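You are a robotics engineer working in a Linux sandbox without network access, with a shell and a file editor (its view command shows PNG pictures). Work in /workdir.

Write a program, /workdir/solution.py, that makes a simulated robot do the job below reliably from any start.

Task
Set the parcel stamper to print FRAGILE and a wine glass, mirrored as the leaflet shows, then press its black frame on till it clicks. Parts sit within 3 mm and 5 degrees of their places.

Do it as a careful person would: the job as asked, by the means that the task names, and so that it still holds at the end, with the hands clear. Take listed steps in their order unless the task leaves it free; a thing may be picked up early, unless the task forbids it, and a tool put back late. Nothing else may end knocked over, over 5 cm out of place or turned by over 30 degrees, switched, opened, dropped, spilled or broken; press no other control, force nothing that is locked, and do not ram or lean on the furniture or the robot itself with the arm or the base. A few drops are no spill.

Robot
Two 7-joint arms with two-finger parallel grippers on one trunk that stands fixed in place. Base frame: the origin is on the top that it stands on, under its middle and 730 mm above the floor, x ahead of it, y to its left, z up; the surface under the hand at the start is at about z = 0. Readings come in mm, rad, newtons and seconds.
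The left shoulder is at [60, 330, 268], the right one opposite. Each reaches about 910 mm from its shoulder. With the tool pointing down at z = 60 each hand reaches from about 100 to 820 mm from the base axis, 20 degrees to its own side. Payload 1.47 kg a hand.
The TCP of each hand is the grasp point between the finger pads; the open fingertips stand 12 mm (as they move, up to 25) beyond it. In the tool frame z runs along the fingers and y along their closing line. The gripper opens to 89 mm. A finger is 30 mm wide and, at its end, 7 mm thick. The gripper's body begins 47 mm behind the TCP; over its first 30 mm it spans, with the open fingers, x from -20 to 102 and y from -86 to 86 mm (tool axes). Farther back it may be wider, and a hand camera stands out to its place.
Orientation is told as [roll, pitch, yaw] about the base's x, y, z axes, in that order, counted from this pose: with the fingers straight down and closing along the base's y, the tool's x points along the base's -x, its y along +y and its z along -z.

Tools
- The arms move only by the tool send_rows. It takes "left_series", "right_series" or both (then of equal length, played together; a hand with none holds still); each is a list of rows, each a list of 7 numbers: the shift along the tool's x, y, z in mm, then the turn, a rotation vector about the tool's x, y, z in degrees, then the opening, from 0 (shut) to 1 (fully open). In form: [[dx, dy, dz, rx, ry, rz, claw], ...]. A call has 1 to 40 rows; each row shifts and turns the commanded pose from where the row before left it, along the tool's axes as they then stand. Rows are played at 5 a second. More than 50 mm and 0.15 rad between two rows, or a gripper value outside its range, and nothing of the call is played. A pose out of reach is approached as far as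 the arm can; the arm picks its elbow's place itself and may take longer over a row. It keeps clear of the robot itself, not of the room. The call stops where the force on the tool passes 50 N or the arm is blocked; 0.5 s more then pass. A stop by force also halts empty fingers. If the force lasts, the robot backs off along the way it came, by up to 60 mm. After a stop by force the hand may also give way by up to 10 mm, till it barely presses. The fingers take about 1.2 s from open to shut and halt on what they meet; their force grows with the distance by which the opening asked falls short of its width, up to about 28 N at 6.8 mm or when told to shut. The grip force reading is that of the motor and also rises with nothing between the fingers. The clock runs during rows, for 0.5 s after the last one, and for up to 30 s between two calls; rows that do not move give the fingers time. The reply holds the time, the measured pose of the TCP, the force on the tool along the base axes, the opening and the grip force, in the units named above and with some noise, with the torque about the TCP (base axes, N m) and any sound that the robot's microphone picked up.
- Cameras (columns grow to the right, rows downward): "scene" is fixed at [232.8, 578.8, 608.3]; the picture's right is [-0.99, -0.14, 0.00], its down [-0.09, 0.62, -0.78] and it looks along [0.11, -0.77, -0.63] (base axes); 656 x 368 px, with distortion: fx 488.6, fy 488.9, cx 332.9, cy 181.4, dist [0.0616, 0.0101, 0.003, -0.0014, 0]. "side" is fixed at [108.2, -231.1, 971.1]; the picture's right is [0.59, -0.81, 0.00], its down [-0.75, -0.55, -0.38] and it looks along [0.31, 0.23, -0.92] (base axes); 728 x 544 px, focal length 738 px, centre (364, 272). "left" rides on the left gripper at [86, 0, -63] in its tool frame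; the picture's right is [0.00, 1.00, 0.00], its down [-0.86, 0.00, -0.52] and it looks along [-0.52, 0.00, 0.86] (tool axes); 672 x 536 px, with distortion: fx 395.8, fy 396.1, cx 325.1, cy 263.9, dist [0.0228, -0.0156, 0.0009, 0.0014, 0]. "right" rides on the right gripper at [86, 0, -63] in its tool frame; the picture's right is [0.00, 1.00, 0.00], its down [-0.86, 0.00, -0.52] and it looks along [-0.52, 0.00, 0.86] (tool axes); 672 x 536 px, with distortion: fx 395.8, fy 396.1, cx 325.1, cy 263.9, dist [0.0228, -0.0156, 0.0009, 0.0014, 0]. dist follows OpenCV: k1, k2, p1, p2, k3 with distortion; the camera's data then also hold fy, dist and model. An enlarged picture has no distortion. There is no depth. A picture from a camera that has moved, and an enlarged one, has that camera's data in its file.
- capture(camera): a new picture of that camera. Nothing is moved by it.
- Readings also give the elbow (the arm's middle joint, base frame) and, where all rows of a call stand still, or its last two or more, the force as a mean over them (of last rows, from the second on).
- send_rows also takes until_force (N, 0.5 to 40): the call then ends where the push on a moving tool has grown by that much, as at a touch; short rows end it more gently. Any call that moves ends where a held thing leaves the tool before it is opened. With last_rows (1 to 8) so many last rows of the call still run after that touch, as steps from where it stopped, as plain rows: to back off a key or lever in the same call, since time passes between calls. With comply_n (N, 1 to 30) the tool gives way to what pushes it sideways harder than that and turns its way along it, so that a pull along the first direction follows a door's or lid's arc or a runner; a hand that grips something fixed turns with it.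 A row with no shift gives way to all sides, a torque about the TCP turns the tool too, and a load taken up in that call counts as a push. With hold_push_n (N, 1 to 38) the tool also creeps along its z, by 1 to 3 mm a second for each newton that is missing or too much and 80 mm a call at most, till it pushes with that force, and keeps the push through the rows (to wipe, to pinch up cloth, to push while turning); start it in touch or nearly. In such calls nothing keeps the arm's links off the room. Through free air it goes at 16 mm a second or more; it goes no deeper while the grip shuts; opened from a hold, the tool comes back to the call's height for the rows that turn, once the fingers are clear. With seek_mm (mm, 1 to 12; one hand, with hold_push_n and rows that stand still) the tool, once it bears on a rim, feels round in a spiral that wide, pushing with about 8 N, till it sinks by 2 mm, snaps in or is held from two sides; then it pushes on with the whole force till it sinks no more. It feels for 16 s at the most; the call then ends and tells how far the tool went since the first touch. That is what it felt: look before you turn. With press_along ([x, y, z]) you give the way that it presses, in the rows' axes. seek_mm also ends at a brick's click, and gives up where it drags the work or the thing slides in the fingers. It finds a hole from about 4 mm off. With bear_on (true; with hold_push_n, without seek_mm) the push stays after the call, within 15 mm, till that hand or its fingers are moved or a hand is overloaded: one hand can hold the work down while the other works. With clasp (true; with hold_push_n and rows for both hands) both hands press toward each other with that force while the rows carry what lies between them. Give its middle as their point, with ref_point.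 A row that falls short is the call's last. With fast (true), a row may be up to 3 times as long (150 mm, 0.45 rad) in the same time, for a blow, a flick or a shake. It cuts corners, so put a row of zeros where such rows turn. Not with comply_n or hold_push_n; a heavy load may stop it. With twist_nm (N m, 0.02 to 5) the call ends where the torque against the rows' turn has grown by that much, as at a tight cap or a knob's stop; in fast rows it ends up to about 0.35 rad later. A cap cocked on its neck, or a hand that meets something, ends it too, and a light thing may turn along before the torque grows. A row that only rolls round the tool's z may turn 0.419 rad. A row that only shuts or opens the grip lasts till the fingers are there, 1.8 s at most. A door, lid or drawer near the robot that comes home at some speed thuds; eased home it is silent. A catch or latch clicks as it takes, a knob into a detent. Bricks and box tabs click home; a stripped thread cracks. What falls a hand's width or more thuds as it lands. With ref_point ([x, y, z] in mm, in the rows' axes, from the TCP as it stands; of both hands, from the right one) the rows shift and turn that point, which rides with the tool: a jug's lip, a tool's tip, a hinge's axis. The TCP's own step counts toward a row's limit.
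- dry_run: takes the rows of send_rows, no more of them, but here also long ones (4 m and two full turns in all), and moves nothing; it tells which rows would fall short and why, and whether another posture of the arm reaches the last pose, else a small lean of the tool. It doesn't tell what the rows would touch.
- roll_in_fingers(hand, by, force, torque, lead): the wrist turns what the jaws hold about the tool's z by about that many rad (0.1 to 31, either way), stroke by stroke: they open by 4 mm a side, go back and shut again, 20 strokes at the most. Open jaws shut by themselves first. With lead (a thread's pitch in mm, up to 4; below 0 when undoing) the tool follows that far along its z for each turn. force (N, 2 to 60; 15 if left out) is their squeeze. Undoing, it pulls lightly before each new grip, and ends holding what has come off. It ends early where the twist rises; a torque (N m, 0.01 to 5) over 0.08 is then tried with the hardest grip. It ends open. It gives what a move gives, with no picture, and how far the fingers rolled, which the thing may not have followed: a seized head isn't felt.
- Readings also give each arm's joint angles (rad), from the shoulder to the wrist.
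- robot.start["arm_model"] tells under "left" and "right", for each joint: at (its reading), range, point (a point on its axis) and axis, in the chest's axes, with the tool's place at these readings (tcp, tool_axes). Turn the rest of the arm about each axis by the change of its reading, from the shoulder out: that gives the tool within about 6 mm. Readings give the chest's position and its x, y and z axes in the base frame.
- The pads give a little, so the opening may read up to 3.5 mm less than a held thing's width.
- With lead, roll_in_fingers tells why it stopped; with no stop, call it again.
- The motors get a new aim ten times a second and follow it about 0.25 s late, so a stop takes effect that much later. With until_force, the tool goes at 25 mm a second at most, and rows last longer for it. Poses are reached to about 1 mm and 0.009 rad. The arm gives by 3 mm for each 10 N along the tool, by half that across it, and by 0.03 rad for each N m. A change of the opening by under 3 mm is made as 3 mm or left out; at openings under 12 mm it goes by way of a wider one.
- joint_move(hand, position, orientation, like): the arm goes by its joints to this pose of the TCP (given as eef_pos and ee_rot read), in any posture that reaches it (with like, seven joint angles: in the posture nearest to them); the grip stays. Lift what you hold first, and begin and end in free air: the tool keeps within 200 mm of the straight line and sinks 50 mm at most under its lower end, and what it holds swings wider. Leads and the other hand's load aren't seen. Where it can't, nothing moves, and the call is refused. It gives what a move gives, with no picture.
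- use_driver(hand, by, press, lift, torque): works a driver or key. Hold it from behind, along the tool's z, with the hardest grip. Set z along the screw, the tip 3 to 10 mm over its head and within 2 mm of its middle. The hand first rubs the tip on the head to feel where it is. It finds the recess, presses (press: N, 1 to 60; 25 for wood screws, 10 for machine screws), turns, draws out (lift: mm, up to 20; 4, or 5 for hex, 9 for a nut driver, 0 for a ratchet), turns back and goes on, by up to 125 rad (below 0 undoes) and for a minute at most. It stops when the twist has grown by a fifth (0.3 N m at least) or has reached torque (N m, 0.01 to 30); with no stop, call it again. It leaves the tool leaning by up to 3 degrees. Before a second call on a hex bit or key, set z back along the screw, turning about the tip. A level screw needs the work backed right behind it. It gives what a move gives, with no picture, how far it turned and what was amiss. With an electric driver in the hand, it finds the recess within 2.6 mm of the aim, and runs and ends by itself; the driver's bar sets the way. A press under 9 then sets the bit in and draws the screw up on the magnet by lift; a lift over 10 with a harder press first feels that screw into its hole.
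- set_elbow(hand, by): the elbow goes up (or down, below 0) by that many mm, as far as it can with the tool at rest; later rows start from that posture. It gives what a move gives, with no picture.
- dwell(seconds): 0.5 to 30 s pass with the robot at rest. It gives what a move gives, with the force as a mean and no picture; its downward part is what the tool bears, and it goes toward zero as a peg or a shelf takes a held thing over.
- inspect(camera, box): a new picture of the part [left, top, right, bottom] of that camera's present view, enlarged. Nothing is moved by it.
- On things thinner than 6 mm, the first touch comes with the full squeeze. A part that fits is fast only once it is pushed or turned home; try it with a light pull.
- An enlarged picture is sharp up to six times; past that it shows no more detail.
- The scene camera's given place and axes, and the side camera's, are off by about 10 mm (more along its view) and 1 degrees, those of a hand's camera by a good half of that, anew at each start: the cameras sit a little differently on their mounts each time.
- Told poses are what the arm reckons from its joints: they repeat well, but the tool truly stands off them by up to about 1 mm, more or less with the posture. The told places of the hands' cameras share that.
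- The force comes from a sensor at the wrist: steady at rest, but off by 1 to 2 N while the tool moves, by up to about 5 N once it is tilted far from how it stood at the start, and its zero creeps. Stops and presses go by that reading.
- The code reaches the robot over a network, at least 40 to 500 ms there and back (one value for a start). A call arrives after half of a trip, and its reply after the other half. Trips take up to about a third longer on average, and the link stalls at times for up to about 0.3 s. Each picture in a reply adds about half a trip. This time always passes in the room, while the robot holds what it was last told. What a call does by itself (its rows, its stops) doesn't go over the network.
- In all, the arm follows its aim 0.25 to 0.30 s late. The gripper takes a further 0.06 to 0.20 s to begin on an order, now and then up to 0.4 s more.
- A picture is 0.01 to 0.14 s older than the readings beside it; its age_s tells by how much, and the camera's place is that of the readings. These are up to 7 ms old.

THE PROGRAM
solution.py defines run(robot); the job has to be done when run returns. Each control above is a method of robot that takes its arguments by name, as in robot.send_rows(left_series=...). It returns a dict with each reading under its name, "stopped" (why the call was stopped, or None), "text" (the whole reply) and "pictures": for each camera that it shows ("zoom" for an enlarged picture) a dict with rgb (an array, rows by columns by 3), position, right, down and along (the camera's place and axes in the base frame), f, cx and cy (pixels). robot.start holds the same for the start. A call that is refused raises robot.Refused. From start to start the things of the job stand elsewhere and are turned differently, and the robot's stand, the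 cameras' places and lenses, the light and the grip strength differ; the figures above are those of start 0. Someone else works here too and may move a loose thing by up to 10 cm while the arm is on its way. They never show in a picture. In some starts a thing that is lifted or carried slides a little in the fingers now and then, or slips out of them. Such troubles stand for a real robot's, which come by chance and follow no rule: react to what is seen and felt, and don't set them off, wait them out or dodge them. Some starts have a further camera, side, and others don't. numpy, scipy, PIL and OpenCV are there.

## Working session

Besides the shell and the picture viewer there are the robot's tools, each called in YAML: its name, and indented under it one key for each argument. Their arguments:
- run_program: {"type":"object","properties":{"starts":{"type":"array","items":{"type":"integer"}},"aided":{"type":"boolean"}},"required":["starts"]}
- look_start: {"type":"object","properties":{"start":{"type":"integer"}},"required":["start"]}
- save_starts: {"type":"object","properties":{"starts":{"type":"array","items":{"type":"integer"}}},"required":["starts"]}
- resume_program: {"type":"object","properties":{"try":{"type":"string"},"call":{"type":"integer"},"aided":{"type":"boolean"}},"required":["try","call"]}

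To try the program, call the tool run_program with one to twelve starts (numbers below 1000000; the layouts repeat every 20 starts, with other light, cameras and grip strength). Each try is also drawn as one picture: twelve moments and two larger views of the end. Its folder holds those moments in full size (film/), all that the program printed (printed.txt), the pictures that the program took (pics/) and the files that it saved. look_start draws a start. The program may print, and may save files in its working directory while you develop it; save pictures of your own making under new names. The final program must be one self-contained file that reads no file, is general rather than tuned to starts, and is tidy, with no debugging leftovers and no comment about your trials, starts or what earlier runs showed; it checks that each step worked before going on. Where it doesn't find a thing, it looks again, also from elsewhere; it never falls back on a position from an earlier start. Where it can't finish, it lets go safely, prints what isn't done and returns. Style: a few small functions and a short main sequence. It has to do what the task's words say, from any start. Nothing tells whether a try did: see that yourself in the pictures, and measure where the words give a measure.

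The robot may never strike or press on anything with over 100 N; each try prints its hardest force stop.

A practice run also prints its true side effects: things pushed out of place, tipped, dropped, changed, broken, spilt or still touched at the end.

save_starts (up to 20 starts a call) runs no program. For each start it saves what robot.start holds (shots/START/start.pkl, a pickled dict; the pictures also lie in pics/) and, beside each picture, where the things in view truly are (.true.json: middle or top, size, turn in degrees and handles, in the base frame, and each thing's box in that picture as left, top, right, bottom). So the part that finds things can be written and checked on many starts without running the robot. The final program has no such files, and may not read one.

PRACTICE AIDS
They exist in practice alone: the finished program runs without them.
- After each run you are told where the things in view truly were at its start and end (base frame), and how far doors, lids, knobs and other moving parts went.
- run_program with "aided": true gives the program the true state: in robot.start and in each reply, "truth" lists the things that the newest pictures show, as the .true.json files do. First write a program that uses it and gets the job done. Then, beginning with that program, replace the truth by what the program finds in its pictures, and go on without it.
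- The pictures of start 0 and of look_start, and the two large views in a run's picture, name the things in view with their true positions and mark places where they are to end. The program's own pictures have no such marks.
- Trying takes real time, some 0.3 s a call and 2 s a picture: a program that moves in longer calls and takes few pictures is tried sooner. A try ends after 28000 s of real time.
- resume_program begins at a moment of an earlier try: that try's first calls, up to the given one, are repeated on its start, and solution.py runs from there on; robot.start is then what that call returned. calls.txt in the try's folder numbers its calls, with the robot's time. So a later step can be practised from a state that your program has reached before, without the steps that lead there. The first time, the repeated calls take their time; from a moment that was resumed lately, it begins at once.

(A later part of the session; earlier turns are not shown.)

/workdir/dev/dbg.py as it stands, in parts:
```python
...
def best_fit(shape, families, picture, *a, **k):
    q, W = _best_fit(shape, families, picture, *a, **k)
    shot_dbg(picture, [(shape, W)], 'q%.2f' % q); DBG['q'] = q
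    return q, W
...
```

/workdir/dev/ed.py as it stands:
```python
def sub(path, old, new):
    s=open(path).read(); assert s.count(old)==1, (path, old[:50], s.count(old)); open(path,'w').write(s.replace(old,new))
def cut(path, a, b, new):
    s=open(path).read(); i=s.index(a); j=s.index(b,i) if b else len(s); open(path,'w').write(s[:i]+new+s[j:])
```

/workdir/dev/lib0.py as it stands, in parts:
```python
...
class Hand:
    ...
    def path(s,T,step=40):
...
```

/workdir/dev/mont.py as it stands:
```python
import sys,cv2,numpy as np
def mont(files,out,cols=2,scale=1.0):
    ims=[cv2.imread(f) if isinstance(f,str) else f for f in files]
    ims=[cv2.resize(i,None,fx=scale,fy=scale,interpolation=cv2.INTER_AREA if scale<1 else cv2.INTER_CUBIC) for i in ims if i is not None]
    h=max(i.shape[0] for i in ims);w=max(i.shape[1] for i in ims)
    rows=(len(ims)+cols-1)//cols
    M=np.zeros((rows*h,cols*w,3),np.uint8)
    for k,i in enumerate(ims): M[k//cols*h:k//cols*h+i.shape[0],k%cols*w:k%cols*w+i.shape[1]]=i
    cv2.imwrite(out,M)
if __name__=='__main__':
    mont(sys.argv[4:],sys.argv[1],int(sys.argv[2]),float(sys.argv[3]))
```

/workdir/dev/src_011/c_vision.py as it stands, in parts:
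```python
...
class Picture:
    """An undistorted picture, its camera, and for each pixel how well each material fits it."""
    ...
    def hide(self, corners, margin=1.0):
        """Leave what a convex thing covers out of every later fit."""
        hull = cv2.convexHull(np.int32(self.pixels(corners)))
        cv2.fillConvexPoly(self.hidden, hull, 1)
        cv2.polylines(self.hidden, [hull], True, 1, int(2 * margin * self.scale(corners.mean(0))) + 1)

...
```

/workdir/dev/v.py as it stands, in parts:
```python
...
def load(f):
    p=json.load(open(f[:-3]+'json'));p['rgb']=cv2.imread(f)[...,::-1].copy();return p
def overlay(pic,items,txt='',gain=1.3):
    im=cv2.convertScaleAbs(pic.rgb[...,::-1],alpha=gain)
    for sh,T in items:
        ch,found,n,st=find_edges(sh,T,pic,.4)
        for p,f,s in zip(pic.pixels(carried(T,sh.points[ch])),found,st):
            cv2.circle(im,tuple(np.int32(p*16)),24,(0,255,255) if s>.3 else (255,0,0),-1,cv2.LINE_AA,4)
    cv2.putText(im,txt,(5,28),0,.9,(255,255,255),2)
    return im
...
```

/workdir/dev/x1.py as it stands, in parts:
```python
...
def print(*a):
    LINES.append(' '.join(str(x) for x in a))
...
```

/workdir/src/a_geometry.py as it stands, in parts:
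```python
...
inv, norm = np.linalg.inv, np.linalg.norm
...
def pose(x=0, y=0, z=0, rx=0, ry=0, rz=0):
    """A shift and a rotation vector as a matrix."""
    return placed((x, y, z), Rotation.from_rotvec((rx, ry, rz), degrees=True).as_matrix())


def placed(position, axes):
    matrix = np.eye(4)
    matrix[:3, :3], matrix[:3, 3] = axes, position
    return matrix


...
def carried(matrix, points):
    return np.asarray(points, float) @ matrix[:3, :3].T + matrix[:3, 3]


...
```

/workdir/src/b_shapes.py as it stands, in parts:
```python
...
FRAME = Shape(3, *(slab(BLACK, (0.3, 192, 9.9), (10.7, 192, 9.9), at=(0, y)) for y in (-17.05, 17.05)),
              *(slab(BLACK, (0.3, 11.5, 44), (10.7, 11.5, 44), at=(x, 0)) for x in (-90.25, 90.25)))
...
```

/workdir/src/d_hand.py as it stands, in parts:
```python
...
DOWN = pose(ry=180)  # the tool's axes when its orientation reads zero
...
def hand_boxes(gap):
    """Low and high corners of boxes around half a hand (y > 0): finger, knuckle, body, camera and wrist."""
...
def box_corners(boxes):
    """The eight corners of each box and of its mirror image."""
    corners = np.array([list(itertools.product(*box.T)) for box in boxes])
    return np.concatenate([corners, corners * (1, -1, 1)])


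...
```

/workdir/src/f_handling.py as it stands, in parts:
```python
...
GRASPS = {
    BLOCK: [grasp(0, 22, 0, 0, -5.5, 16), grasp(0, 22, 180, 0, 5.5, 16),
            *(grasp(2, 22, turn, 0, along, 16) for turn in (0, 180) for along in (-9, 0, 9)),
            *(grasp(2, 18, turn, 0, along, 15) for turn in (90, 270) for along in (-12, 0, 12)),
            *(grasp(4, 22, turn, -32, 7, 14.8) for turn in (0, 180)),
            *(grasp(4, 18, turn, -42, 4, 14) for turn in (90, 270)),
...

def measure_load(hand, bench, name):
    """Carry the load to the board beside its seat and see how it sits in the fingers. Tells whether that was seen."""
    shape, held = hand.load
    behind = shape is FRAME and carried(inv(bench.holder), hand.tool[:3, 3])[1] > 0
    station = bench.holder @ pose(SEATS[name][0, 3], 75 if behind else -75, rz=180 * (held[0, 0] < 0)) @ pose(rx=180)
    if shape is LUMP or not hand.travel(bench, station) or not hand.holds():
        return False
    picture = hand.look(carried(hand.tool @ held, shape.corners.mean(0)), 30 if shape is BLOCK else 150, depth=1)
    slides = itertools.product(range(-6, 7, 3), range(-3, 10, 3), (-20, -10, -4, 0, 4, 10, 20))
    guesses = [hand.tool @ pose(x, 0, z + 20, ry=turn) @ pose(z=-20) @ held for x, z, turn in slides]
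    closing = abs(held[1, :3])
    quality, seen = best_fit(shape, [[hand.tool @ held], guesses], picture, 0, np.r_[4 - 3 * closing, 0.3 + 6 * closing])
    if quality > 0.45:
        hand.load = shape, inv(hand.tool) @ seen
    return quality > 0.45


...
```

run_program:
  starts: [5,17,1,9]

```text
start 5: the program ran to its end; ended at 698 s after 437 calls; force stops 0; side effects: none; picture: runs/014_start5/film.png
truly, at the start (base frame, mm): letter f block middle [488.0, 3.0, 21.0], turned 114.0 degrees; letter r block middle [405.0, -557.0, 9.0], turned -71.0 degrees; letter a block middle [431.0, 97.0, 21.0], turned -33.0 degrees; letter g block middle [451.0, -353.0, 21.0], turned -91.0 degrees; letter i block middle [297.0, -170.0, 21.0], turned -55.0 degrees; letter l block middle [305.0, -437.0, 21.0], turned -52.0 degrees; letter e block middle [418.0, 2.0, 21.0], turned -57.0 degrees; wine glass block middle [374.0, -308.0, 21.0], turned 148.0 degrees; retaining frame middle [468.0, -165.0, 12.0], turned -84.0 degrees; letter o block middle [302.0, 50.0, 21.0], turned -94.0 degrees; type holder middle [362.0, -180.0, 19.0], turned -90.0 degrees; green work board middle [372.0, -180.0, 9.0], turned -90.0 degrees; letter t block middle [277.0, -330.0, 21.0], turned -87.0 degrees; letter p block middle [432.0, -410.0, 21.0], turned 94.0 degrees; leaflet middle [643.0, -163.0, 133.0], turned -92.0 degrees; orange t-shirt middle [340.0, 341.0, 31.0], its own corners (two of the hem, then the upper outer ends) [[353.0, 307.0, 7.0], [357.0, 334.0, 1.0], [425.0, 399.0, 1.0], [238.0, 313.0, 1.0]], the middle of its top edge [322.0, 385.0, 2.0], 21% lying open
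truly, at the end (base frame, mm): letter f block middle [362.0, -252.0, 35.0], turned -90.0 degrees; letter r block middle [362.0, -231.0, 35.0], turned -90.0 degrees; letter a block middle [362.0, -211.0, 35.0], turned -90.0 degrees; letter g block middle [362.0, -190.0, 35.0], turned -90.0 degrees; letter i block middle [362.0, -168.0, 35.0], turned -90.0 degrees; letter l block middle [362.0, -148.0, 35.0], turned -90.0 degrees; letter e block middle [362.0, -126.0, 35.0], turned -91.0 degrees; wine glass block middle [362.0, -105.0, 35.0], turned -91.0 degrees; retaining frame middle [362.0, -179.0, 38.0], turned 90.0 degrees; type holder middle [362.0, -179.0, 19.0], turned -90.0 degrees; green work board middle [372.0, -180.0, 9.0], turned -90.0 degrees; letter t block middle [277.0, -330.0, 21.0], turned -87.0 degrees; letter p block middle [432.0, -410.0, 21.0], turned 94.0 degrees; leaflet middle [643.0, -163.0, 133.0], turned -92.0 degrees; letter o block middle [302.0, 50.0, 21.0], turned -94.0 degrees; orange t-shirt middle [340.0, 341.0, 31.0], its own corners (two of the hem, then the upper outer ends) [[353.0, 307.0, 7.0], [357.0, 334.0, 1.0], [425.0, 399.0, 1.0], [238.0, 313.0, 1.0]], the middle of its top edge [322.0, 385.0, 2.0], 21% lying open
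Done: FRAGILE and the wine glass are set, and the frame has clicked. cpu 65 pics 99

start 17: the program ran to its end; ended at 538 s after 384 calls; force stops 0; side effects: none; picture: runs/014_start17/film.png
truly, at the start (base frame, mm): letter f block middle [387.0, -24.0, 21.0], turned -79.0 degrees; letter r block middle [221.0, -415.0, 19.0], turned -101.0 degrees; letter a block middle [307.0, -319.0, 21.0], turned -155.0 degrees; letter g block middle [482.0, -449.0, 21.0], turned -17.0 degrees; letter i block middle [254.0, 40.0, 21.0], turned -14.0 degrees; letter l block middle [270.0, -418.0, 21.0], turned 86.0 degrees; letter e block middle [341.0, -49.0, 21.0], turned -164.0 degrees; wine glass block middle [490.0, -373.0, 21.0], turned -119.0 degrees; retaining frame middle [462.0, -230.0, 12.0], turned -90.0 degrees; letter p block middle [432.0, -460.0, 21.0], turned 94.0 degrees; letter t block middle [277.0, -380.0, 21.0], turned -87.0 degrees; type holder middle [362.0, -230.0, 19.0], turned -90.0 degrees; green work board middle [372.0, -230.0, 9.0], turned -90.0 degrees; leaflet middle [637.0, -244.0, 133.0], turned -89.0 degrees; letter o block middle [302.0, 0.0, 21.0], turned -94.0 degrees; orange t-shirt middle [340.0, 291.0, 31.0], its own corners (two of the hem, then the upper outer ends) [[353.0, 257.0, 7.0], [357.0, 284.0, 1.0], [425.0, 349.0, 1.0], [238.0, 263.0, 1.0]], the middle of its top edge [322.0, 335.0, 2.0], 21% lying open
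truly, at the end (base frame, mm): letter f block middle [362.0, -303.0, 35.0], turned -90.0 degrees; letter r block middle [362.0, -282.0, 35.0], turned -90.0 degrees; letter a block middle [362.0, -261.0, 35.0], turned -90.0 degrees; letter g block middle [362.0, -240.0, 35.0], turned -90.0 degrees; letter i block middle [362.0, -219.0, 35.0], turned -90.0 degrees; letter l block middle [362.0, -198.0, 35.0], turned -90.0 degrees; letter e block middle [362.0, -177.0, 35.0], turned -90.0 degrees; wine glass block middle [362.0, -156.0, 35.0], turned -90.0 degrees; retaining frame middle [362.0, -229.0, 38.0], turned 90.0 degrees; type holder middle [362.0, -229.0, 19.0], turned -90.0 degrees; green work board middle [372.0, -230.0, 9.0], turned -90.0 degrees; letter t block middle [277.0, -380.0, 21.0], turned -87.0 degrees; letter p block middle [432.0, -460.0, 21.0], turned 94.0 degrees; leaflet middle [637.0, -244.0, 133.0], turned -89.0 degrees; red tape gun middle [251.0, 534.0, 29.0], turned 10.0 degrees; letter o block middle [302.0, 0.0, 21.0], turned -94.0 degrees
truly, parts that move: brown carton right wall turns from 90 (shut) to 0 (open) degrees: 2 at the start, 2 to 2 on the way, 2 at the end; brown carton back wall turns from 90 (shut) to 0 (open) degrees: 178 at the start, 178 to 178 on the way, 178 at the end
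Done: FRAGILE and the wine glass are set, and the frame has clicked. cpu 51 pics 89

start 1: the program ran to its end; ended at 411 s after 290 calls; force stops 0; side effects: none; picture: runs/014_start1/film.png
truly, at the start (base frame, mm): letter f block middle [393.0, 130.0, 21.0], turned -119.0 degrees; letter r block middle [284.0, -290.0, 21.0], turned -107.0 degrees; letter a block middle [273.0, 37.0, 21.0], turned 135.0 degrees; letter g block middle [444.0, -209.0, 21.0], turned 112.0 degrees; letter i block middle [475.0, 170.0, 21.0], turned -53.0 degrees; letter l block middle [293.0, -399.0, 21.0], turned -164.0 degrees; letter e block middle [331.0, 58.0, 21.0], turned -12.0 degrees; wine glass block middle [450.0, -161.0, 21.0], turned 52.0 degrees; retaining frame middle [450.0, -25.0, 12.0], turned -94.0 degrees; type holder middle [362.0, -80.0, 19.0], turned -90.0 degrees; leaflet middle [646.0, -64.0, 133.0], turned -92.0 degrees; letter o block middle [302.0, 150.0, 21.0], turned -94.0 degrees; green work board middle [372.0, -80.0, 9.0], turned -90.0 degrees; orange t-shirt middle [340.0, 441.0, 31.0], its own corners (two of the hem, then the upper outer ends) [[353.0, 407.0, 7.0], [357.0, 434.0, 1.0], [425.0, 499.0, 1.0], [238.0, 413.0, 1.0]], the middle of its top edge [322.0, 485.0, 2.0], 21% lying open; letter p block middle [432.0, -310.0, 21.0], turned 94.0 degrees; letter t block middle [277.0, -230.0, 21.0], turned -87.0 degrees
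truly, at the end (base frame, mm): letter f block middle [361.0, -153.0, 35.0], turned -90.0 degrees; letter r block middle [361.0, -132.0, 35.0], turned -90.0 degrees; letter a block middle [361.0, -112.0, 35.0], turned -90.0 degrees; letter g block middle [361.0, -91.0, 35.0], turned -90.0 degrees; letter i block middle [361.0, -70.0, 35.0], turned 90.0 degrees; letter l block middle [362.0, -49.0, 35.0], turned -90.0 degrees; letter e block middle [362.0, -28.0, 35.0], turned -90.0 degrees; wine glass block middle [362.0, -7.0, 35.0], turned -90.0 degrees; retaining frame middle [362.0, -80.0, 38.0], turned 90.0 degrees; type holder middle [362.0, -80.0, 19.0], turned -90.0 degrees; green work board middle [372.0, -80.0, 9.0], turned -90.0 degrees; letter t block middle [277.0, -230.0, 21.0], turned -87.0 degrees; letter p block middle [432.0, -310.0, 21.0], turned 94.0 degrees; leaflet middle [646.0, -64.0, 133.0], turned -92.0 degrees; orange t-shirt middle [340.0, 441.0, 31.0], its own corners (two of the hem, then the upper outer ends) [[353.0, 407.0, 7.0], [357.0, 434.0, 1.0], [425.0, 499.0, 1.0], [238.0, 413.0, 1.0]], the middle of its top edge [322.0, 485.0, 2.0], 21% lying open; red tape gun middle [251.0, 684.0, 29.0], turned 10.0 degrees
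Done: FRAGILE and the wine glass are set, and the frame has clicked. cpu 20 pics 76

start 9: the program ran to its end; ended at 530 s after 371 calls; force stops 0; side effects: none; picture: runs/014_start9/film.png
truly, at the start (base frame, mm): letter f block middle [374.0, -20.0, 21.0], turned -82.0 degrees; letter r block middle [199.0, -403.0, 9.0], turned 164.0 degrees; letter a block middle [490.0, 82.0, 21.0], turned 77.0 degrees; letter g block middle [501.0, -394.0, 21.0], turned 156.0 degrees; letter i block middle [374.0, 41.0, 21.0], turned 110.0 degrees; letter l block middle [372.0, -416.0, 21.0], turned -52.0 degrees; letter e block middle [442.0, 3.0, 21.0], turned 67.0 degrees; wine glass block middle [495.0, -331.0, 21.0], turned 169.0 degrees; retaining frame middle [462.0, -180.0, 12.0], turned -90.0 degrees; type holder middle [362.0, -180.0, 19.0], turned -90.0 degrees; green work board middle [372.0, -180.0, 9.0], turned -90.0 degrees; leaflet middle [645.0, -179.0, 133.0], turned -90.0 degrees; letter o block middle [302.0, 50.0, 21.0], turned -94.0 degrees; letter t block middle [277.0, -330.0, 21.0], turned -87.0 degrees; letter p block middle [432.0, -410.0, 21.0], turned 94.0 degrees; orange t-shirt middle [340.0, 341.0, 31.0], its own corners (two of the hem, then the upper outer ends) [[353.0, 307.0, 7.0], [357.0, 334.0, 1.0], [425.0, 399.0, 1.0], [238.0, 313.0, 1.0]], the middle of its top edge [322.0, 385.0, 2.0], 21% lying open
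truly, at the end (base frame, mm): letter f block middle [361.0, -254.0, 35.0], turned -90.0 degrees; letter r block middle [361.0, -232.0, 35.0], turned -90.0 degrees; letter a block middle [361.0, -212.0, 35.0], turned -90.0 degrees; letter g block middle [361.0, -190.0, 35.0], turned -90.0 degrees; letter i block middle [361.0, -169.0, 35.0], turned -90.0 degrees; letter l block middle [361.0, -148.0, 35.0], turned -90.0 degrees; letter e block middle [361.0, -127.0, 35.0], turned -90.0 degrees; wine glass block middle [361.0, -106.0, 35.0], turned -90.0 degrees; retaining frame middle [362.0, -180.0, 38.0], turned 90.0 degrees; type holder middle [362.0, -180.0, 19.0], turned -90.0 degrees; green work board middle [372.0, -180.0, 9.0], turned -90.0 degrees; letter t block middle [277.0, -330.0, 21.0], turned -87.0 degrees; letter p block middle [432.0, -410.0, 21.0], turned 94.0 degrees; leaflet middle [645.0, -179.0, 133.0], turned -90.0 degrees; letter o block middle [302.0, 50.0, 21.0], turned -94.0 degrees; orange t-shirt middle [340.0, 341.0, 31.0], its own corners (two of the hem, then the upper outer ends) [[353.0, 307.0, 7.0], [357.0, 334.0, 1.0], [425.0, 399.0, 1.0], [238.0, 313.0, 1.0]], the middle of its top edge [322.0, 385.0, 2.0], 21% lying open
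Done: FRAGILE and the wine glass are set, and the frame has clicked. cpu 41 pics 86
```

```bash
cd /workdir; cat runs/014_start5/log.txt | cut -c1-200
```

```text
cast [ 0.03 -0.04] mount [-2.24 -4.66  9.61 -0.36  0.13  0.5 ] holder [ 361.1  -181.71    6.      0.      0.    -89.74]
   seen ['glass'] q0.90 [ 374. -311.   21.] 148 lean 0 ov 1
   seen ['I'] q0.90 [ 297. -173.   21.] -55 lean 0 ov 2
   seen [1] q0.96 [ 405. -560.    9.] 55 lean 90 ov 3
   seen ['T'] q0.88 [ 276. -333.   21.] -87 lean 0 ov 4
   seen ['G'] q0.86 [ 450. -355.   21.] -91 lean 0 ov 5
   seen ['P'] q0.88 [ 432. -412.   21.] 94 lean 0 ov 6
   seen ['L'] q0.90 [ 305. -440.   21.] -52 lean 0 ov 7
   seen ['F'] q0.91 [488.   0.  21.] 114 lean 0 ov 8
   seen ['E'] q0.90 [418.  -1.  21.] -57 lean 0 ov 9
   seen ['A'] q0.89 [431.  94.  21.] -33 lean 0 ov 10
   seen ['O'] q0.82 [302.  47.  21.] -93 lean 0 ov 11
pick F ('', 0, 31) t 63.1 OK gap 22.0 at [490.  -3.  76.] wrist -84 call 48 ov 12
   !! call 51 t 64.8 [488.  -5. 106.] gap 0.0  stopped in row 1 (right hand): the held thing left the tool; the commanded pose is now the measured one
   load False q0.85 [ 5.5 -0.  41.   0. ] was [ 5.5 -0.  41.   0. ] gap 0.0 ov 12
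   seen ['F'] q0.88 [487.  -0.  21.] 114 lean 0 ov 13
pick F ('', 0, 31) t 82.5 OK gap 22.0 at [489.  -5.  77.] wrist -84 call 65 ov 14
   load True q0.69 [ 7.72 -0.01 40.74  0.98] was [ 5.5 -0.  41.   0. ] gap 22.0 ov 15
   holder 0.56 [-0.77 -0.49 -0.09 -0.  ]
   first [ 0.89 -0.08  0.67] 
pick 1 ('', 24, 37) t 117.9 OK gap 28.0 at [ 404. -557.   64.] wrist -158 call 88 ov 18
   load True q0.73 [ 15.06   0.12  25.03 -89.22] was [ 15.  -0.  24. -90.] gap 28.0 ov 19
set_down [256. -88.  82.] lean 174 call 98
   seen [2] q0.90 [263. -97.  15.] -52 lean 92 ov 20
pick 2 ('', 15, 31) t 158.4 OK gap 22.0 at [249. -79.  64.] wrist -175 call 114 ov 21
   load True q0.71 [  0.88  -0.02  40.83 -28.28] was [  1.91  -0.    41.26 -32.  ] gap 22.0 ov 22
set_down [260. -56.  80.] lean 153 call 124
   seen ['R'] q0.87 [261. -94.  21.] 90 lean 0 ov 23
pick R ('', 1, 31) t 212.5 OK gap 22.0 at [259. -97.  77.] wrist 115 call 139 ov 24
   load True q0.64 [-5.48  0.29 41.78  0.17] was [-5.5 -0.  41.   0. ] gap 22.0 ov 25
   holder 0.91 [-0.78 -0.5  -0.22  0.05]
   first [0.49 0.66 0.91] stopped in row 19 (right hand): the force on the tool changed by as mu
pick A ('', 0, 31) t 244.4 OK gap 22.0 at [425.  99.  76.] wrist 88 call 162 ov 28
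   load True q0.67 [ 5.95 -0.34 40.53  1.29] was [ 5.5 -0.  41.   0. ] gap 22.0 ov 29
   holder 0.67 [-0.68 -0.8   0.09  0.23]
   first [0.06 0.11 0.49] 
pick G ('', 0, 31) t 279.0 OK gap 22.0 at [ 450. -347.   76.] wrist 88 call 185 ov 32
   load True q0.60 [ 6.06 -0.45 39.62  0.91] was [ 5.5 -0.  41.   0. ] gap 22.0 ov 33
   holder 0.64 [-0.92 -1.08 -0.03  0.03]
   first [0.69 0.23 0.81] 
pick I ('', 0, 31) t 312.7 OK gap 22.0 at [ 293. -167.   77.] wrist 73 call 208 ov 36
   load True q0.76 [ 5.57 -0.27 40.06  0.87] was [ 5.5 -0.  41.   0. ] gap 22.0 ov 37
   holder 0.74 [-1.32 -0.93  0.05 -0.03]
   first [ 0.92 -0.31  0.52] 
pick L ('', 0, 31) t 345.5 OK gap 22.0 at [ 300. -433.   76.] wrist 28 call 231 ov 40
   load True q0.70 [ 6.49 -0.08 38.19  1.2 ] was [ 5.5 -0.  41.   0. ] gap 22.0 ov 41
set_down [265. -97.  86.] lean 180 call 241
   seen ['L'] q0.91 [262. -95.  21.] 135 lean 0 ov 42
pick L ('', 0, 31) t 396.0 OK gap 22.0 at [266. -99.  77.] wrist -85 call 256 ov 43
   load True q0.74 [ 7.13 -0.07 40.41  0.22] was [ 5.5 -0.  41.   0. ] gap 22.0 ov 44
   holder 0.78 [-0.87 -0.83  0.12 -0.17]
   first [ 0.46 -0.01  0.65] 
pick E ('', 0, 31) t 435.4 OK gap 22.0 at [414.   5.  78.] wrist 106 call 279 ov 47
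   load True q0.75 [ 5.42 -0.04 41.52  0.4 ] was [ 5.5 -0.  41.   0. ] gap 22.0 ov 48
   holder 0.8 [-0.48 -0.78  0.37 -0.1 ]
   first [1.   0.16 3.52] stopped in row 19 (right hand): the force on the tool changed by as mu
pick glass ('', 1, 31) t 469.1 OK gap 22.0 at [ 377. -312.   77.] wrist 34 call 302 ov 51
   load True q0.70 [-6.06  0.09 39.73  0.23] was [-5.5 -0.  41.   0. ] gap 22.0 ov 52
   holder 0.55 [-0.64 -0.15  0.18  0.06]
   first [0.58 0.67 0.56] 
pick frame ('', 0, 53) t 502.5 OK gap 44.0 at [ 467. -165.   62.] wrist -80 call 325 ov 55
   load True q0.77 [-5.96 -0.42 26.66 -0.2 ] was [ 0.   -0.   26.53  0.  ] gap 44.0 ov 56
   holder 0.57 [-1.58 -0.95 -0.18  0.11]
   first [ 0.71  0.4  15.64] stopped in row 11 (right hand): the force on the tool changed by as mu
   seek {} [ 1.11  0.6  10.04] 
   seek {'seek_mm': 2} [1.81 1.4  7.64] 
   load True q0.68 [-3.49 -0.57 25.48  5.16] was [-5.96 -0.42 26.66 -0.2 ] gap 44.0 ov 58
   holder 0.74 [-1.33 -0.04  0.2  -0.57]
   first [ 1.14  0.81 15.4 ] stopped in row 11 (right hand): the force on the tool changed by as mu
   seek {} [ 1.64  0.21 12.4 ] 
   seek {'seek_mm': 2} [ 0.74 -1.19  7.2 ] 
   load True q0.74 [-6.72 -0.01 23.65 10.7 ] was [-3.49 -0.57 25.48  5.16] gap 44.0 ov 60
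set_down [ 461. -185.   74.] lean 171 call 359
pick frame ('', 0, 53) t 601.0 OK gap 44.0 at [ 461. -176.   62.] wrist -74 call 373 ov 62
   load True q0.77 [-5.99  0.19 27.1  -0.07] was [ 0.   -0.   26.53  0.  ] gap 44.0 ov 63
   holder 0.6 [-1.27 -0.34 -0.04 -0.4 ]
   first [ 0.62 -0.16 15.43] stopped in row 11 (right hand): the force on the tool changed by as mu
   seek {} [ 1.12 -0.06 11.03] 
   seek {'seek_mm': 2} [1.72 0.04 7.23] 
   load True q0.67 [-6.39 -0.15 25.59  5.37] was [-5.99  0.19 27.1  -0.07] gap 44.0 ov 65
   holder 0.77 [-1.75 -0.   -0.1  -0.75]
   first [ 0.61  1.1  21.22] stopped in row 5 (right hand): the force on the tool changed by as muc
   seek {} [ 0.71  0.1  15.12] 
   seek {'seek_mm': 2} [ 0.51  0.4  13.32] 
   load True q0.78 [-0.32 -0.11 31.66 10.79] was [-6.39 -0.15 25.59  5.37] gap 44.0 ov 67
   holder 0.71 [-1.84 -0.01  0.81 -0.37]
   first [ 0.39 -0.25 -0.47] stopped in row 25 (right hand): the force on the tool changed by as mu
   !! call 425 t 691.5 [ 362. -182.   67.] gap 30.8 snap 
   pressed [-2.6 -1.1 17.5] [ 0.7  -0.39 -0.6 ] snap
Done: FRAGILE and the wine glass are set, and the frame has clicked.
Done: FRAGILE and the wine glass are set, and the frame has clicked.
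```

View /workdir/runs/014_start5/film.png

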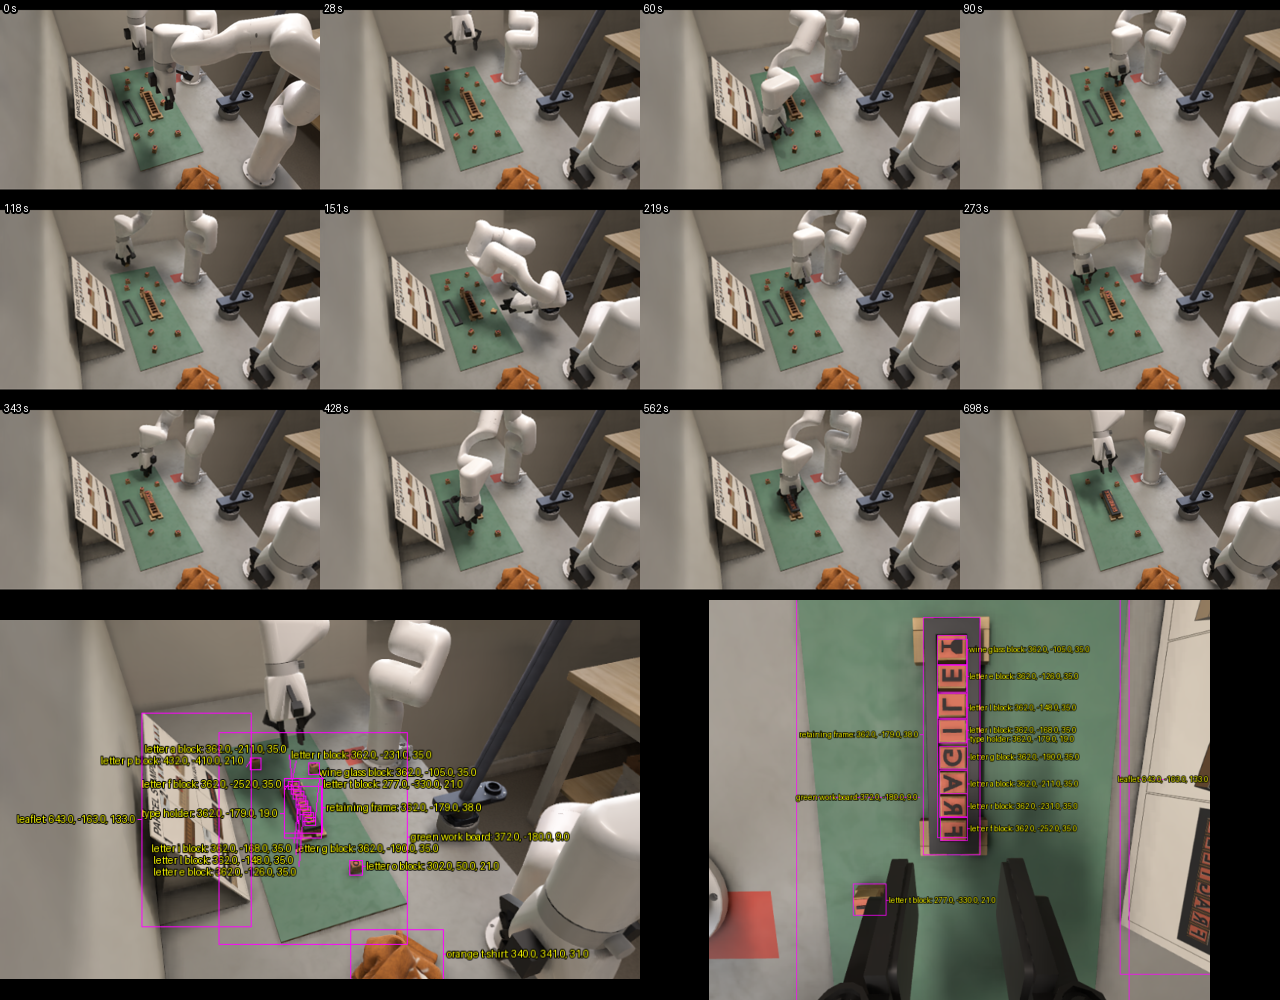

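```bash
cd /workdir && python3 dev/mont.py dev/m1.png 2 1 runs/014_start5/ov055.jpg runs/014_start5/ov056.jpg runs/014_start5/ov057.jpg runs/014_start5/ov063.jpg; grep -A3 "pick frame" runs/01[14]_start*/log.txt | grep -E "load|first" | cut -c1-140
```

```text
runs/011_start11/log.txt-   load True q0.76 [-0.02 -0.62 26.05  0.23] was [ 0.   -0.   26.53  0.  ] gap 44.1 ov 45
runs/011_start11/log.txt-   first [ 0.69  0.2  -0.11] stopped in row 25 (right hand): the force on the tool changed by as mu
runs/011_start12/log.txt-   load True q0.76 [-2.32  0.45 26.88 -0.13] was [ 0.   -0.   26.53  0.  ] gap 43.9 ov 51
runs/011_start12/log.txt-   first [ 0.91 -0.02  0.24] stopped in row 24 (right hand): the force on the tool changed by as mu
runs/011_start14/log.txt-   load True q0.78 [ 0.66 -0.43 26.6   0.07] was [ 0.   -0.   26.53  0.  ] gap 43.9 ov 48
runs/011_start14/log.txt-   first [ 0.42  0.94 -0.1 ] 
runs/011_start19/log.txt-   load True q0.73 [-1.13 -0.14 26.74  0.2 ] was [ 0.   -0.   26.53  0.  ] gap 44.1 ov 56
runs/011_start19/log.txt-   first [-0.29  0.87  1.26] stopped in row 24 (right hand): the force on the tool changed by as mu
runs/011_start2/log.txt-   load True q0.79 [ 1.74 -0.09 29.42  0.63] was [ 0.   -0.   26.53  0.  ] gap 44.1 ov 99
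runs/011_start2/log.txt-   first [ 0.39  0.2  -0.5 ] 
runs/011_start3/log.txt-   load True q0.75 [-0.39  0.49 28.56  0.01] was [ 0.   -0.   26.53  0.  ] gap 43.9 ov 45
runs/011_start3/log.txt-   first [ 0.52  0.63 -0.31] stopped in row 25 (right hand): the force on the tool changed by as mu
runs/011_start4/log.txt-   load True q0.78 [-2.32 -0.34 29.17  0.46] was [ 0.   -0.   26.53  0.  ] gap 44.1 ov 45
runs/011_start4/log.txt-   first [ 0.21  0.31 -0.72] 
runs/011_start6/log.txt-   load True q0.80 [-0.59  0.18 27.06  0.28] was [ 0.   -0.   26.53  0.  ] gap 43.9 ov 45
runs/011_start6/log.txt-   first [0.24 0.39 0.39] stopped in row 24 (right hand): the force on the tool changed by as mu
runs/011_start7/log.txt-   load True q0.81 [-0.52 -0.93 26.9   0.13] was [ 0.   -0.   26.53  0.  ] gap 44.1 ov 49
runs/011_start7/log.txt-   first [0.96 0.01 0.86] stopped in row 25 (right hand): the force on the tool changed by as mu
runs/014_start1/log.txt-   load True q0.72 [-1.07 -0.21 26.58  0.09] was [ 0.   -0.   26.53  0.  ] gap 44.0 ov 47
runs/014_start1/log.txt-   first [0.77 0.06 0.02] stopped in row 25 (right hand): the force on the tool changed by as mu
runs/014_start17/log.txt-   load False q0.74 [ 0.   -0.   26.53  0.  ] was [ 0.   -0.   26.53  0.  ] gap 4.4 ov 54
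runs/014_start17/log.txt-   load True q0.80 [-0.06  0.42 27.66  0.18] was [ 0.   -0.   26.53  0.  ] gap 44.0 ov 57
runs/014_start17/log.txt-   first [0.68 0.   0.95] stopped in row 25 (right hand): the force on the tool changed by as mu
runs/014_start5/log.txt-   load True q0.77 [-5.96 -0.42 26.66 -0.2 ] was [ 0.   -0.   26.53  0.  ] gap 44.0 ov 56
runs/014_start5/log.txt-   first [ 0.71  0.4  15.64] stopped in row 11 (right hand): the force on the tool changed by as mu
runs/014_start5/log.txt-   load True q0.77 [-5.99  0.19 27.1  -0.07] was [ 0.   -0.   26.53  0.  ] gap 44.0 ov 63
runs/014_start5/log.txt-   first [ 0.62 -0.16 15.43] stopped in row 11 (right hand): the force on the tool changed by as mu
runs/014_start9/log.txt-   load True q0.78 [ 0.08  0.58 26.96  0.04] was [ 0.   -0.   26.53  0.  ] gap 44.0 ov 55
runs/014_start9/log.txt-   first [0.08 0.01 0.04] stopped in row 25 (right hand): the force on the tool changed by as mu
```

View /workdir/dev/m1.png

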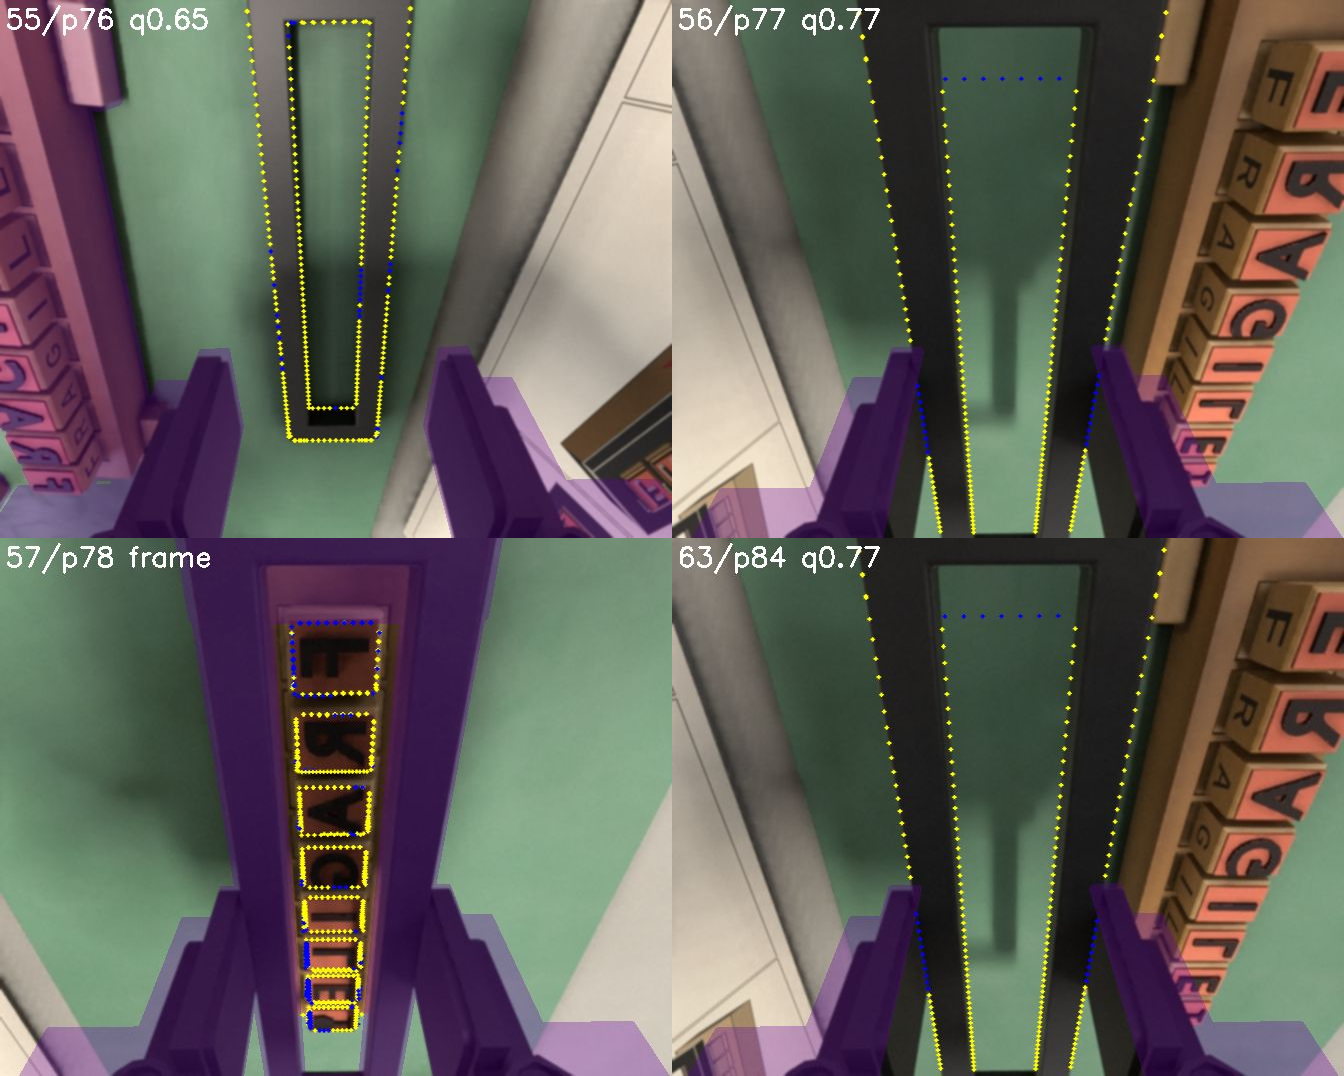

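```bash
cd /workdir && tail -n +12 runs/014_start17/log.txt | cut -c1-170 | grep -v "holder 0\." ; echo; grep -hE "seek|!!|FAILED|NOT|set_down|lump" runs/014_start1/log.txt runs/014_start9/log.txt | cut -c1-170; cat dev/v.py; ls runs/014_start5/pics | tail -30 | head -8
```

```text
   seen ['F'] q0.89 [388. -25.  21.] -78 lean 0 ov 11
pick F ('', 0, 31) t 67.0 OK gap 22.0 at [384. -19.  77.] wrist 131 call 48 ov 12
   load True q0.76 [ 5.39  0.71 40.75  0.42] was [ 5.5 -0.  41.   0. ] gap 22.0 ov 13
   first [0.83 0.31 0.28] 
pick R ('', 16, 27) t 100.1 OK gap 18.0 at [ 230. -420.   74.] wrist -10 call 79 ov 16
   load True q0.61 [  8.74   0.47  35.84 -43.08] was [  6.4   -0.    38.08 -42.  ] gap 18.0 ov 17
set_down [ 363. -449.   73.] lean 144 call 89
   seen ['R'] q0.86 [ 363. -411.   21.] -180 lean 0 ov 18
pick R ('', 1, 31) t 144.9 OK gap 22.0 at [ 369. -411.   77.] wrist -11 call 104 ov 19
   load True q0.62 [-3.95  0.1  37.96  0.9 ] was [-5.5 -0.  41.   0. ] gap 22.0 ov 20
set_down [260. -92.  87.] lean 180 call 114
   seen ['R'] q0.88 [261. -99.  21.] -90 lean 0 ov 21
pick R ('', 0, 31) t 197.1 OK gap 22.0 at [261. -92.  76.] wrist 112 call 129 ov 22
   !! call 132 t 199.5 [ 280. -235.  106.] gap 0.0  stopped in row 5 (right hand): the held thing left the tool; the commanded pose is now the measured one
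   load False q0.88 [ 5.5 -0.  41.   0. ] was [ 5.5 -0.  41.   0. ] gap 0.0 ov 22
   seen ['R'] q0.89 [ 272. -174.   21.] -89 lean 0 ov 23
pick R ('', 0, 31) t 222.7 OK gap 22.0 at [ 272. -166.   77.] wrist 100 call 146 ov 24
   load True q0.67 [ 5.78 -0.04 39.02  1.32] was [ 5.5 -0.  41.   0. ] gap 22.0 ov 25
   first [-0.1  -0.5   2.23] stopped in row 18 (right hand): the force on the tool changed by as mu
pick A ('', 1, 31) t 251.5 OK gap 22.0 at [ 311. -318.   78.] wrist -20 call 169 ov 28
   load True q0.71 [-5.11 -0.28 40.48  0.25] was [-5.5 -0.  41.   0. ] gap 22.0 ov 29
   holder 1.0 [-0.12 -0.27 -0.09 -0.19]
   first [0.49 0.41 0.99] stopped in row 19 (right hand): the force on the tool changed by as mu
pick G ('', 1, 31) t 285.2 OK gap 22.0 at [ 477. -448.   77.] wrist 143 call 192 ov 32
   load True q0.68 [-4.99 -0.46 39.28  0.75] was [-5.5 -0.  41.   0. ] gap 22.0 ov 33
   holder 1.0 [-0.18 -0.52  0.01 -0.15]
   first [0.53 0.8  1.55] stopped in row 18 (right hand): the force on the tool changed by as mu
pick I ('', 0, 31) t 321.1 FAILED gap 30.8 at [247.  41.  87.] wrist 81 call 216 ov 36
   seen ['I'] q0.91 [331.  55.  21.] -23 lean 0 ov 37
pick I ('', 1, 31) t 342.1 OK gap 22.0 at [326.  58.  77.] wrist -104 call 231 ov 38
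   load True q0.67 [-6.11 -0.49 40.01  0.35] was [-5.5 -0.  41.   0. ] gap 22.0 ov 39
   holder 1.0 [-0.07 -0.13 -0.03 -0.18]
   first [0.31 0.52 0.18] 
pick L ('', 1, 31) t 373.2 OK gap 22.0 at [ 269. -424.   76.] wrist 61 call 254 ov 42
   load True q0.67 [-6.25 -0.12 39.52 -0.08] was [-5.5 -0.  41.   0. ] gap 22.0 ov 43
   first [ 0.95  0.15 11.58] stopped in row 9 (right hand): the force on the tool changed by as muc
   seek {} [1.25 0.35 1.48] 
pick E ('', 1, 31) t 405.2 OK gap 22.0 at [345. -48.  77.] wrist 29 call 278 ov 46
   load True q0.76 [-3.93  0.19 39.92  0.34] was [-5.5 -0.  41.   0. ] gap 22.0 ov 47
   first [-0.14  0.36  0.79] 
pick glass ('', 0, 31) t 437.9 OK gap 22.0 at [ 493. -368.   76.] wrist 116 call 301 ov 50
   load True q0.77 [ 6.19  0.51 40.33  0.04] was [ 5.5 -0.  41.   0. ] gap 22.0 ov 51
   first [ 0.92  0.57 -0.11] 
pick frame ('', 0, 53) t 472.7 OK gap 44.0 at [ 462. -230.   61.] wrist -81 call 324 ov 54
   !! call 326 t 473.5 [ 461. -230.   69.] gap 4.4  stopped in row 1 (right hand): the held thing left the tool; the commanded pose is now the measured one
   load False q0.74 [ 0.   -0.   26.53  0.  ] was [ 0.   -0.   26.53  0.  ] gap 4.4 ov 54
pick frame ('', 0, 53) t 492.4 OK gap 44.0 at [ 461. -230.   63.] wrist -81 call 340 ov 56
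   load True q0.80 [-0.06  0.42 27.66  0.18] was [ 0.   -0.   26.53  0.  ] gap 44.0 ov 57
   first [0.68 0.   0.95] stopped in row 25 (right hand): the force on the tool changed by as mu
   !! call 372 t 532.5 [ 361. -230.   68.] gap 31.6 snap 
   pressed [-2.5 -0.8 26.1] [-0.66  0.56 -0.2 ] snap
Done: FRAGILE and the wine glass are set, and the frame has clicked.
Done: FRAGILE and the wine glass are set, and the frame has clicked.

   !! call 74 t 92.7 [ 286. -189.  106.] gap 0.0  stopped in row 3 (right hand): the held thing left the tool; the commanded pose is now the measured one
   !! call 278 t 403.6 [362. -79.  68.] gap 31.2 snap 
set_down [306. -45.  76.] lean 147 call 95
set_down [261. -92.  77.] lean 174 call 124
set_down [261. -52.  79.] lean 150 call 150
   seek {} [0.32 0.06 5.18] 
   seek {'seek_mm': 2} [ 0.42 -0.54  0.48] 
   !! call 359 t 524.3 [ 362. -181.   68.] gap 30.7 snap 
import glob,pickle,json,sys,os
sys.path.insert(0,'/workdir/dev')
from mont import mont
for _f in sorted(glob.glob('/workdir/src/*.py')): exec(compile(open(_f).read(),_f,'exec'))
def load(f):
    p=json.load(open(f[:-3]+'json'));p['rgb']=cv2.imread(f)[...,::-1].copy();return p
def overlay(pic,items,txt='',gain=1.3):
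    im=cv2.convertScaleAbs(pic.rgb[...,::-1],alpha=gain)
    for sh,T in items:
        ch,found,n,st=find_edges(sh,T,pic,.4)
        for p,f,s in zip(pic.pixels(carried(T,sh.points[ch])),found,st):
            cv2.circle(im,tuple(np.int32(p*16)),24,(0,255,255) if s>.3 else (255,0,0),-1,cv2.LINE_AA,4)
    cv2.putText(im,txt,(5,28),0,.9,(255,255,255),2)
    return im
np.set_printoptions(precision=2,suppress=True,linewidth=170)
424_zoom.json
424_zoom.png
433_zoom.json
433_zoom.png
437_zoom.json
437_zoom.png
445_zoom.json
445_zoom.png
```

```bash
cd /workdir && cat > dev/t4.py <<'E'
# offline test of measure_load on saved pictures
import sys; sys.path.insert(0,'/workdir/dev')
exec(open('/workdir/dev/v.py').read())
import time
def cases(pattern,gaprange):
    for d in sorted(glob.glob(pattern)):
        if not os.path.exists(d+'/state.pkl'): continue
        cast,err,holder=pickle.load(open(d+'/state.pkl','rb'))[:3]
        L=pickle.load(open(d+'/calls.pkl','rb')); last=None; shut=False
        for i,(n,k,r) in enumerate(L,1):
            if n=='send_rows' and k.get('right_series'): shut=k['right_series'][-1][6]==0
            if n in('send_rows','joint_move'): last=r
            if n=='inspect' and shut and gaprange[0]<last['right_finger_gap']<gaprange[1]:
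                tool=placed(last['right_eef_pos'],Rotation.from_euler('xyz',last['right_ee_rot']).as_matrix())@DOWN
                if abs(carried(inv(holder),tool[:3,3])[1])>50:
                    pic=Picture(load(f'{d}/pics/{i:03d}_zoom.png'),err,cast); gap=last['right_finger_gap']
                    boxes=hand_boxes(gap)[:3]; boxes[:,0,0]=boxes[:,1,0]-1
                    for c in box_corners(boxes): pic.hide(carried(tool,c),0.2)
                    yield d,i,tool,pic,gap
def _h(H): return np.r_[H[:3, 3], np.degrees(np.arctan2(H[0, 2], -H[2, 2]))]
if __name__=='__main__':
    ims=[]
    for d,i,tool,pic,gap in cases('/workdir/runs/01[14]_start*',(42,46)):
        held=inv(GRASPS[FRAME][0][2]); out=[]
        for shift in (0,-4,4):
            t=time.time(); q,seen=fit_load(FRAME,tool,pose(shift)@held,pic); out.append((round(q,2),_h(inv(tool)@seen)))
        print(d[-11:],i,*[f'{q} {h}' for q,h in out],'%.1fs'%(time.time()-t))
        ims.append(overlay(pic,[(FRAME,seen)],d[-11:]))
    cv2.imwrite('/workdir/dev/m1.png',np.vstack([np.hstack([cv2.resize(im,(336,268)) for im in (ims+[ims[0]*0]*5)[k:k+5]]) for k in range(0,len(ims),5)]))
E
python3 - <<'E'
import sys; sys.path.insert(0,'/workdir/dev')
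from ed import sub, cut
p='/workdir/src/f_handling.py'
sub(p,'''def measure_load(hand, bench, name):''','''def fit_load(shape, tool, held, picture):
    """Fit a held thing, which may have slid or swung between the fingers. Returns (quality, pose)."""
    slides = list(itertools.product(range(-3, 10, 3), (-20, -10, -4, 0, 4, 10, 20)))
    guesses = [[tool @ pose(x, 0, z + 20, ry=turn) @ pose(z=-20) @ held for z, turn in slides] for x in range(-6, 7, 3)]
    closing = abs(held[1, :3])
    return best_fit(shape, [[tool @ held], *guesses], picture, 0, np.r_[4 - 3 * closing, 0.3 + 6 * closing])


def measure_load(hand, bench, name):''')
sub(p,'''    slides = itertools.product(range(-6, 7, 3), range(-3, 10, 3), (-20, -10, -4, 0, 4, 10, 20))
    guesses = [hand.tool @ pose(x, 0, z + 20, ry=turn) @ pose(z=-20) @ held for x, z, turn in slides]
    closing = abs(held[1, :3])
    quality, seen = best_fit(shape, [[hand.tool @ held], guesses], picture, 0, np.r_[4 - 3 * closing, 0.3 + 6 * closing])
''','''    quality, seen = fit_load(shape, hand.tool, held, picture)
''')
E
python3 dev/t4.py
```

```text
Traceback (most recent call last):
  File "/workdir/dev/t4.py", line 23, in <module>
    for d,i,tool,pic,gap in cases('/workdir/runs/01[14]_start*',(42,46)):
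                            ~~~~~^^^^^^^^^^^^^^^^^^^^^^^^^^^^^^^^^^^^^^^
  File "/workdir/dev/t4.py", line 16, in cases
    pic=Picture(load(f'{d}/pics/{i:03d}_zoom.png'),err,cast); gap=last['right_finger_gap']
                ~~~~^^^^^^^^^^^^^^^^^^^^^^^^^^^^^^
  File "<string>", line 6, in load
FileNotFoundError: [Errno 2] No such file or directory: '/workdir/runs/011_start11/pics/230_zoom.json'
```

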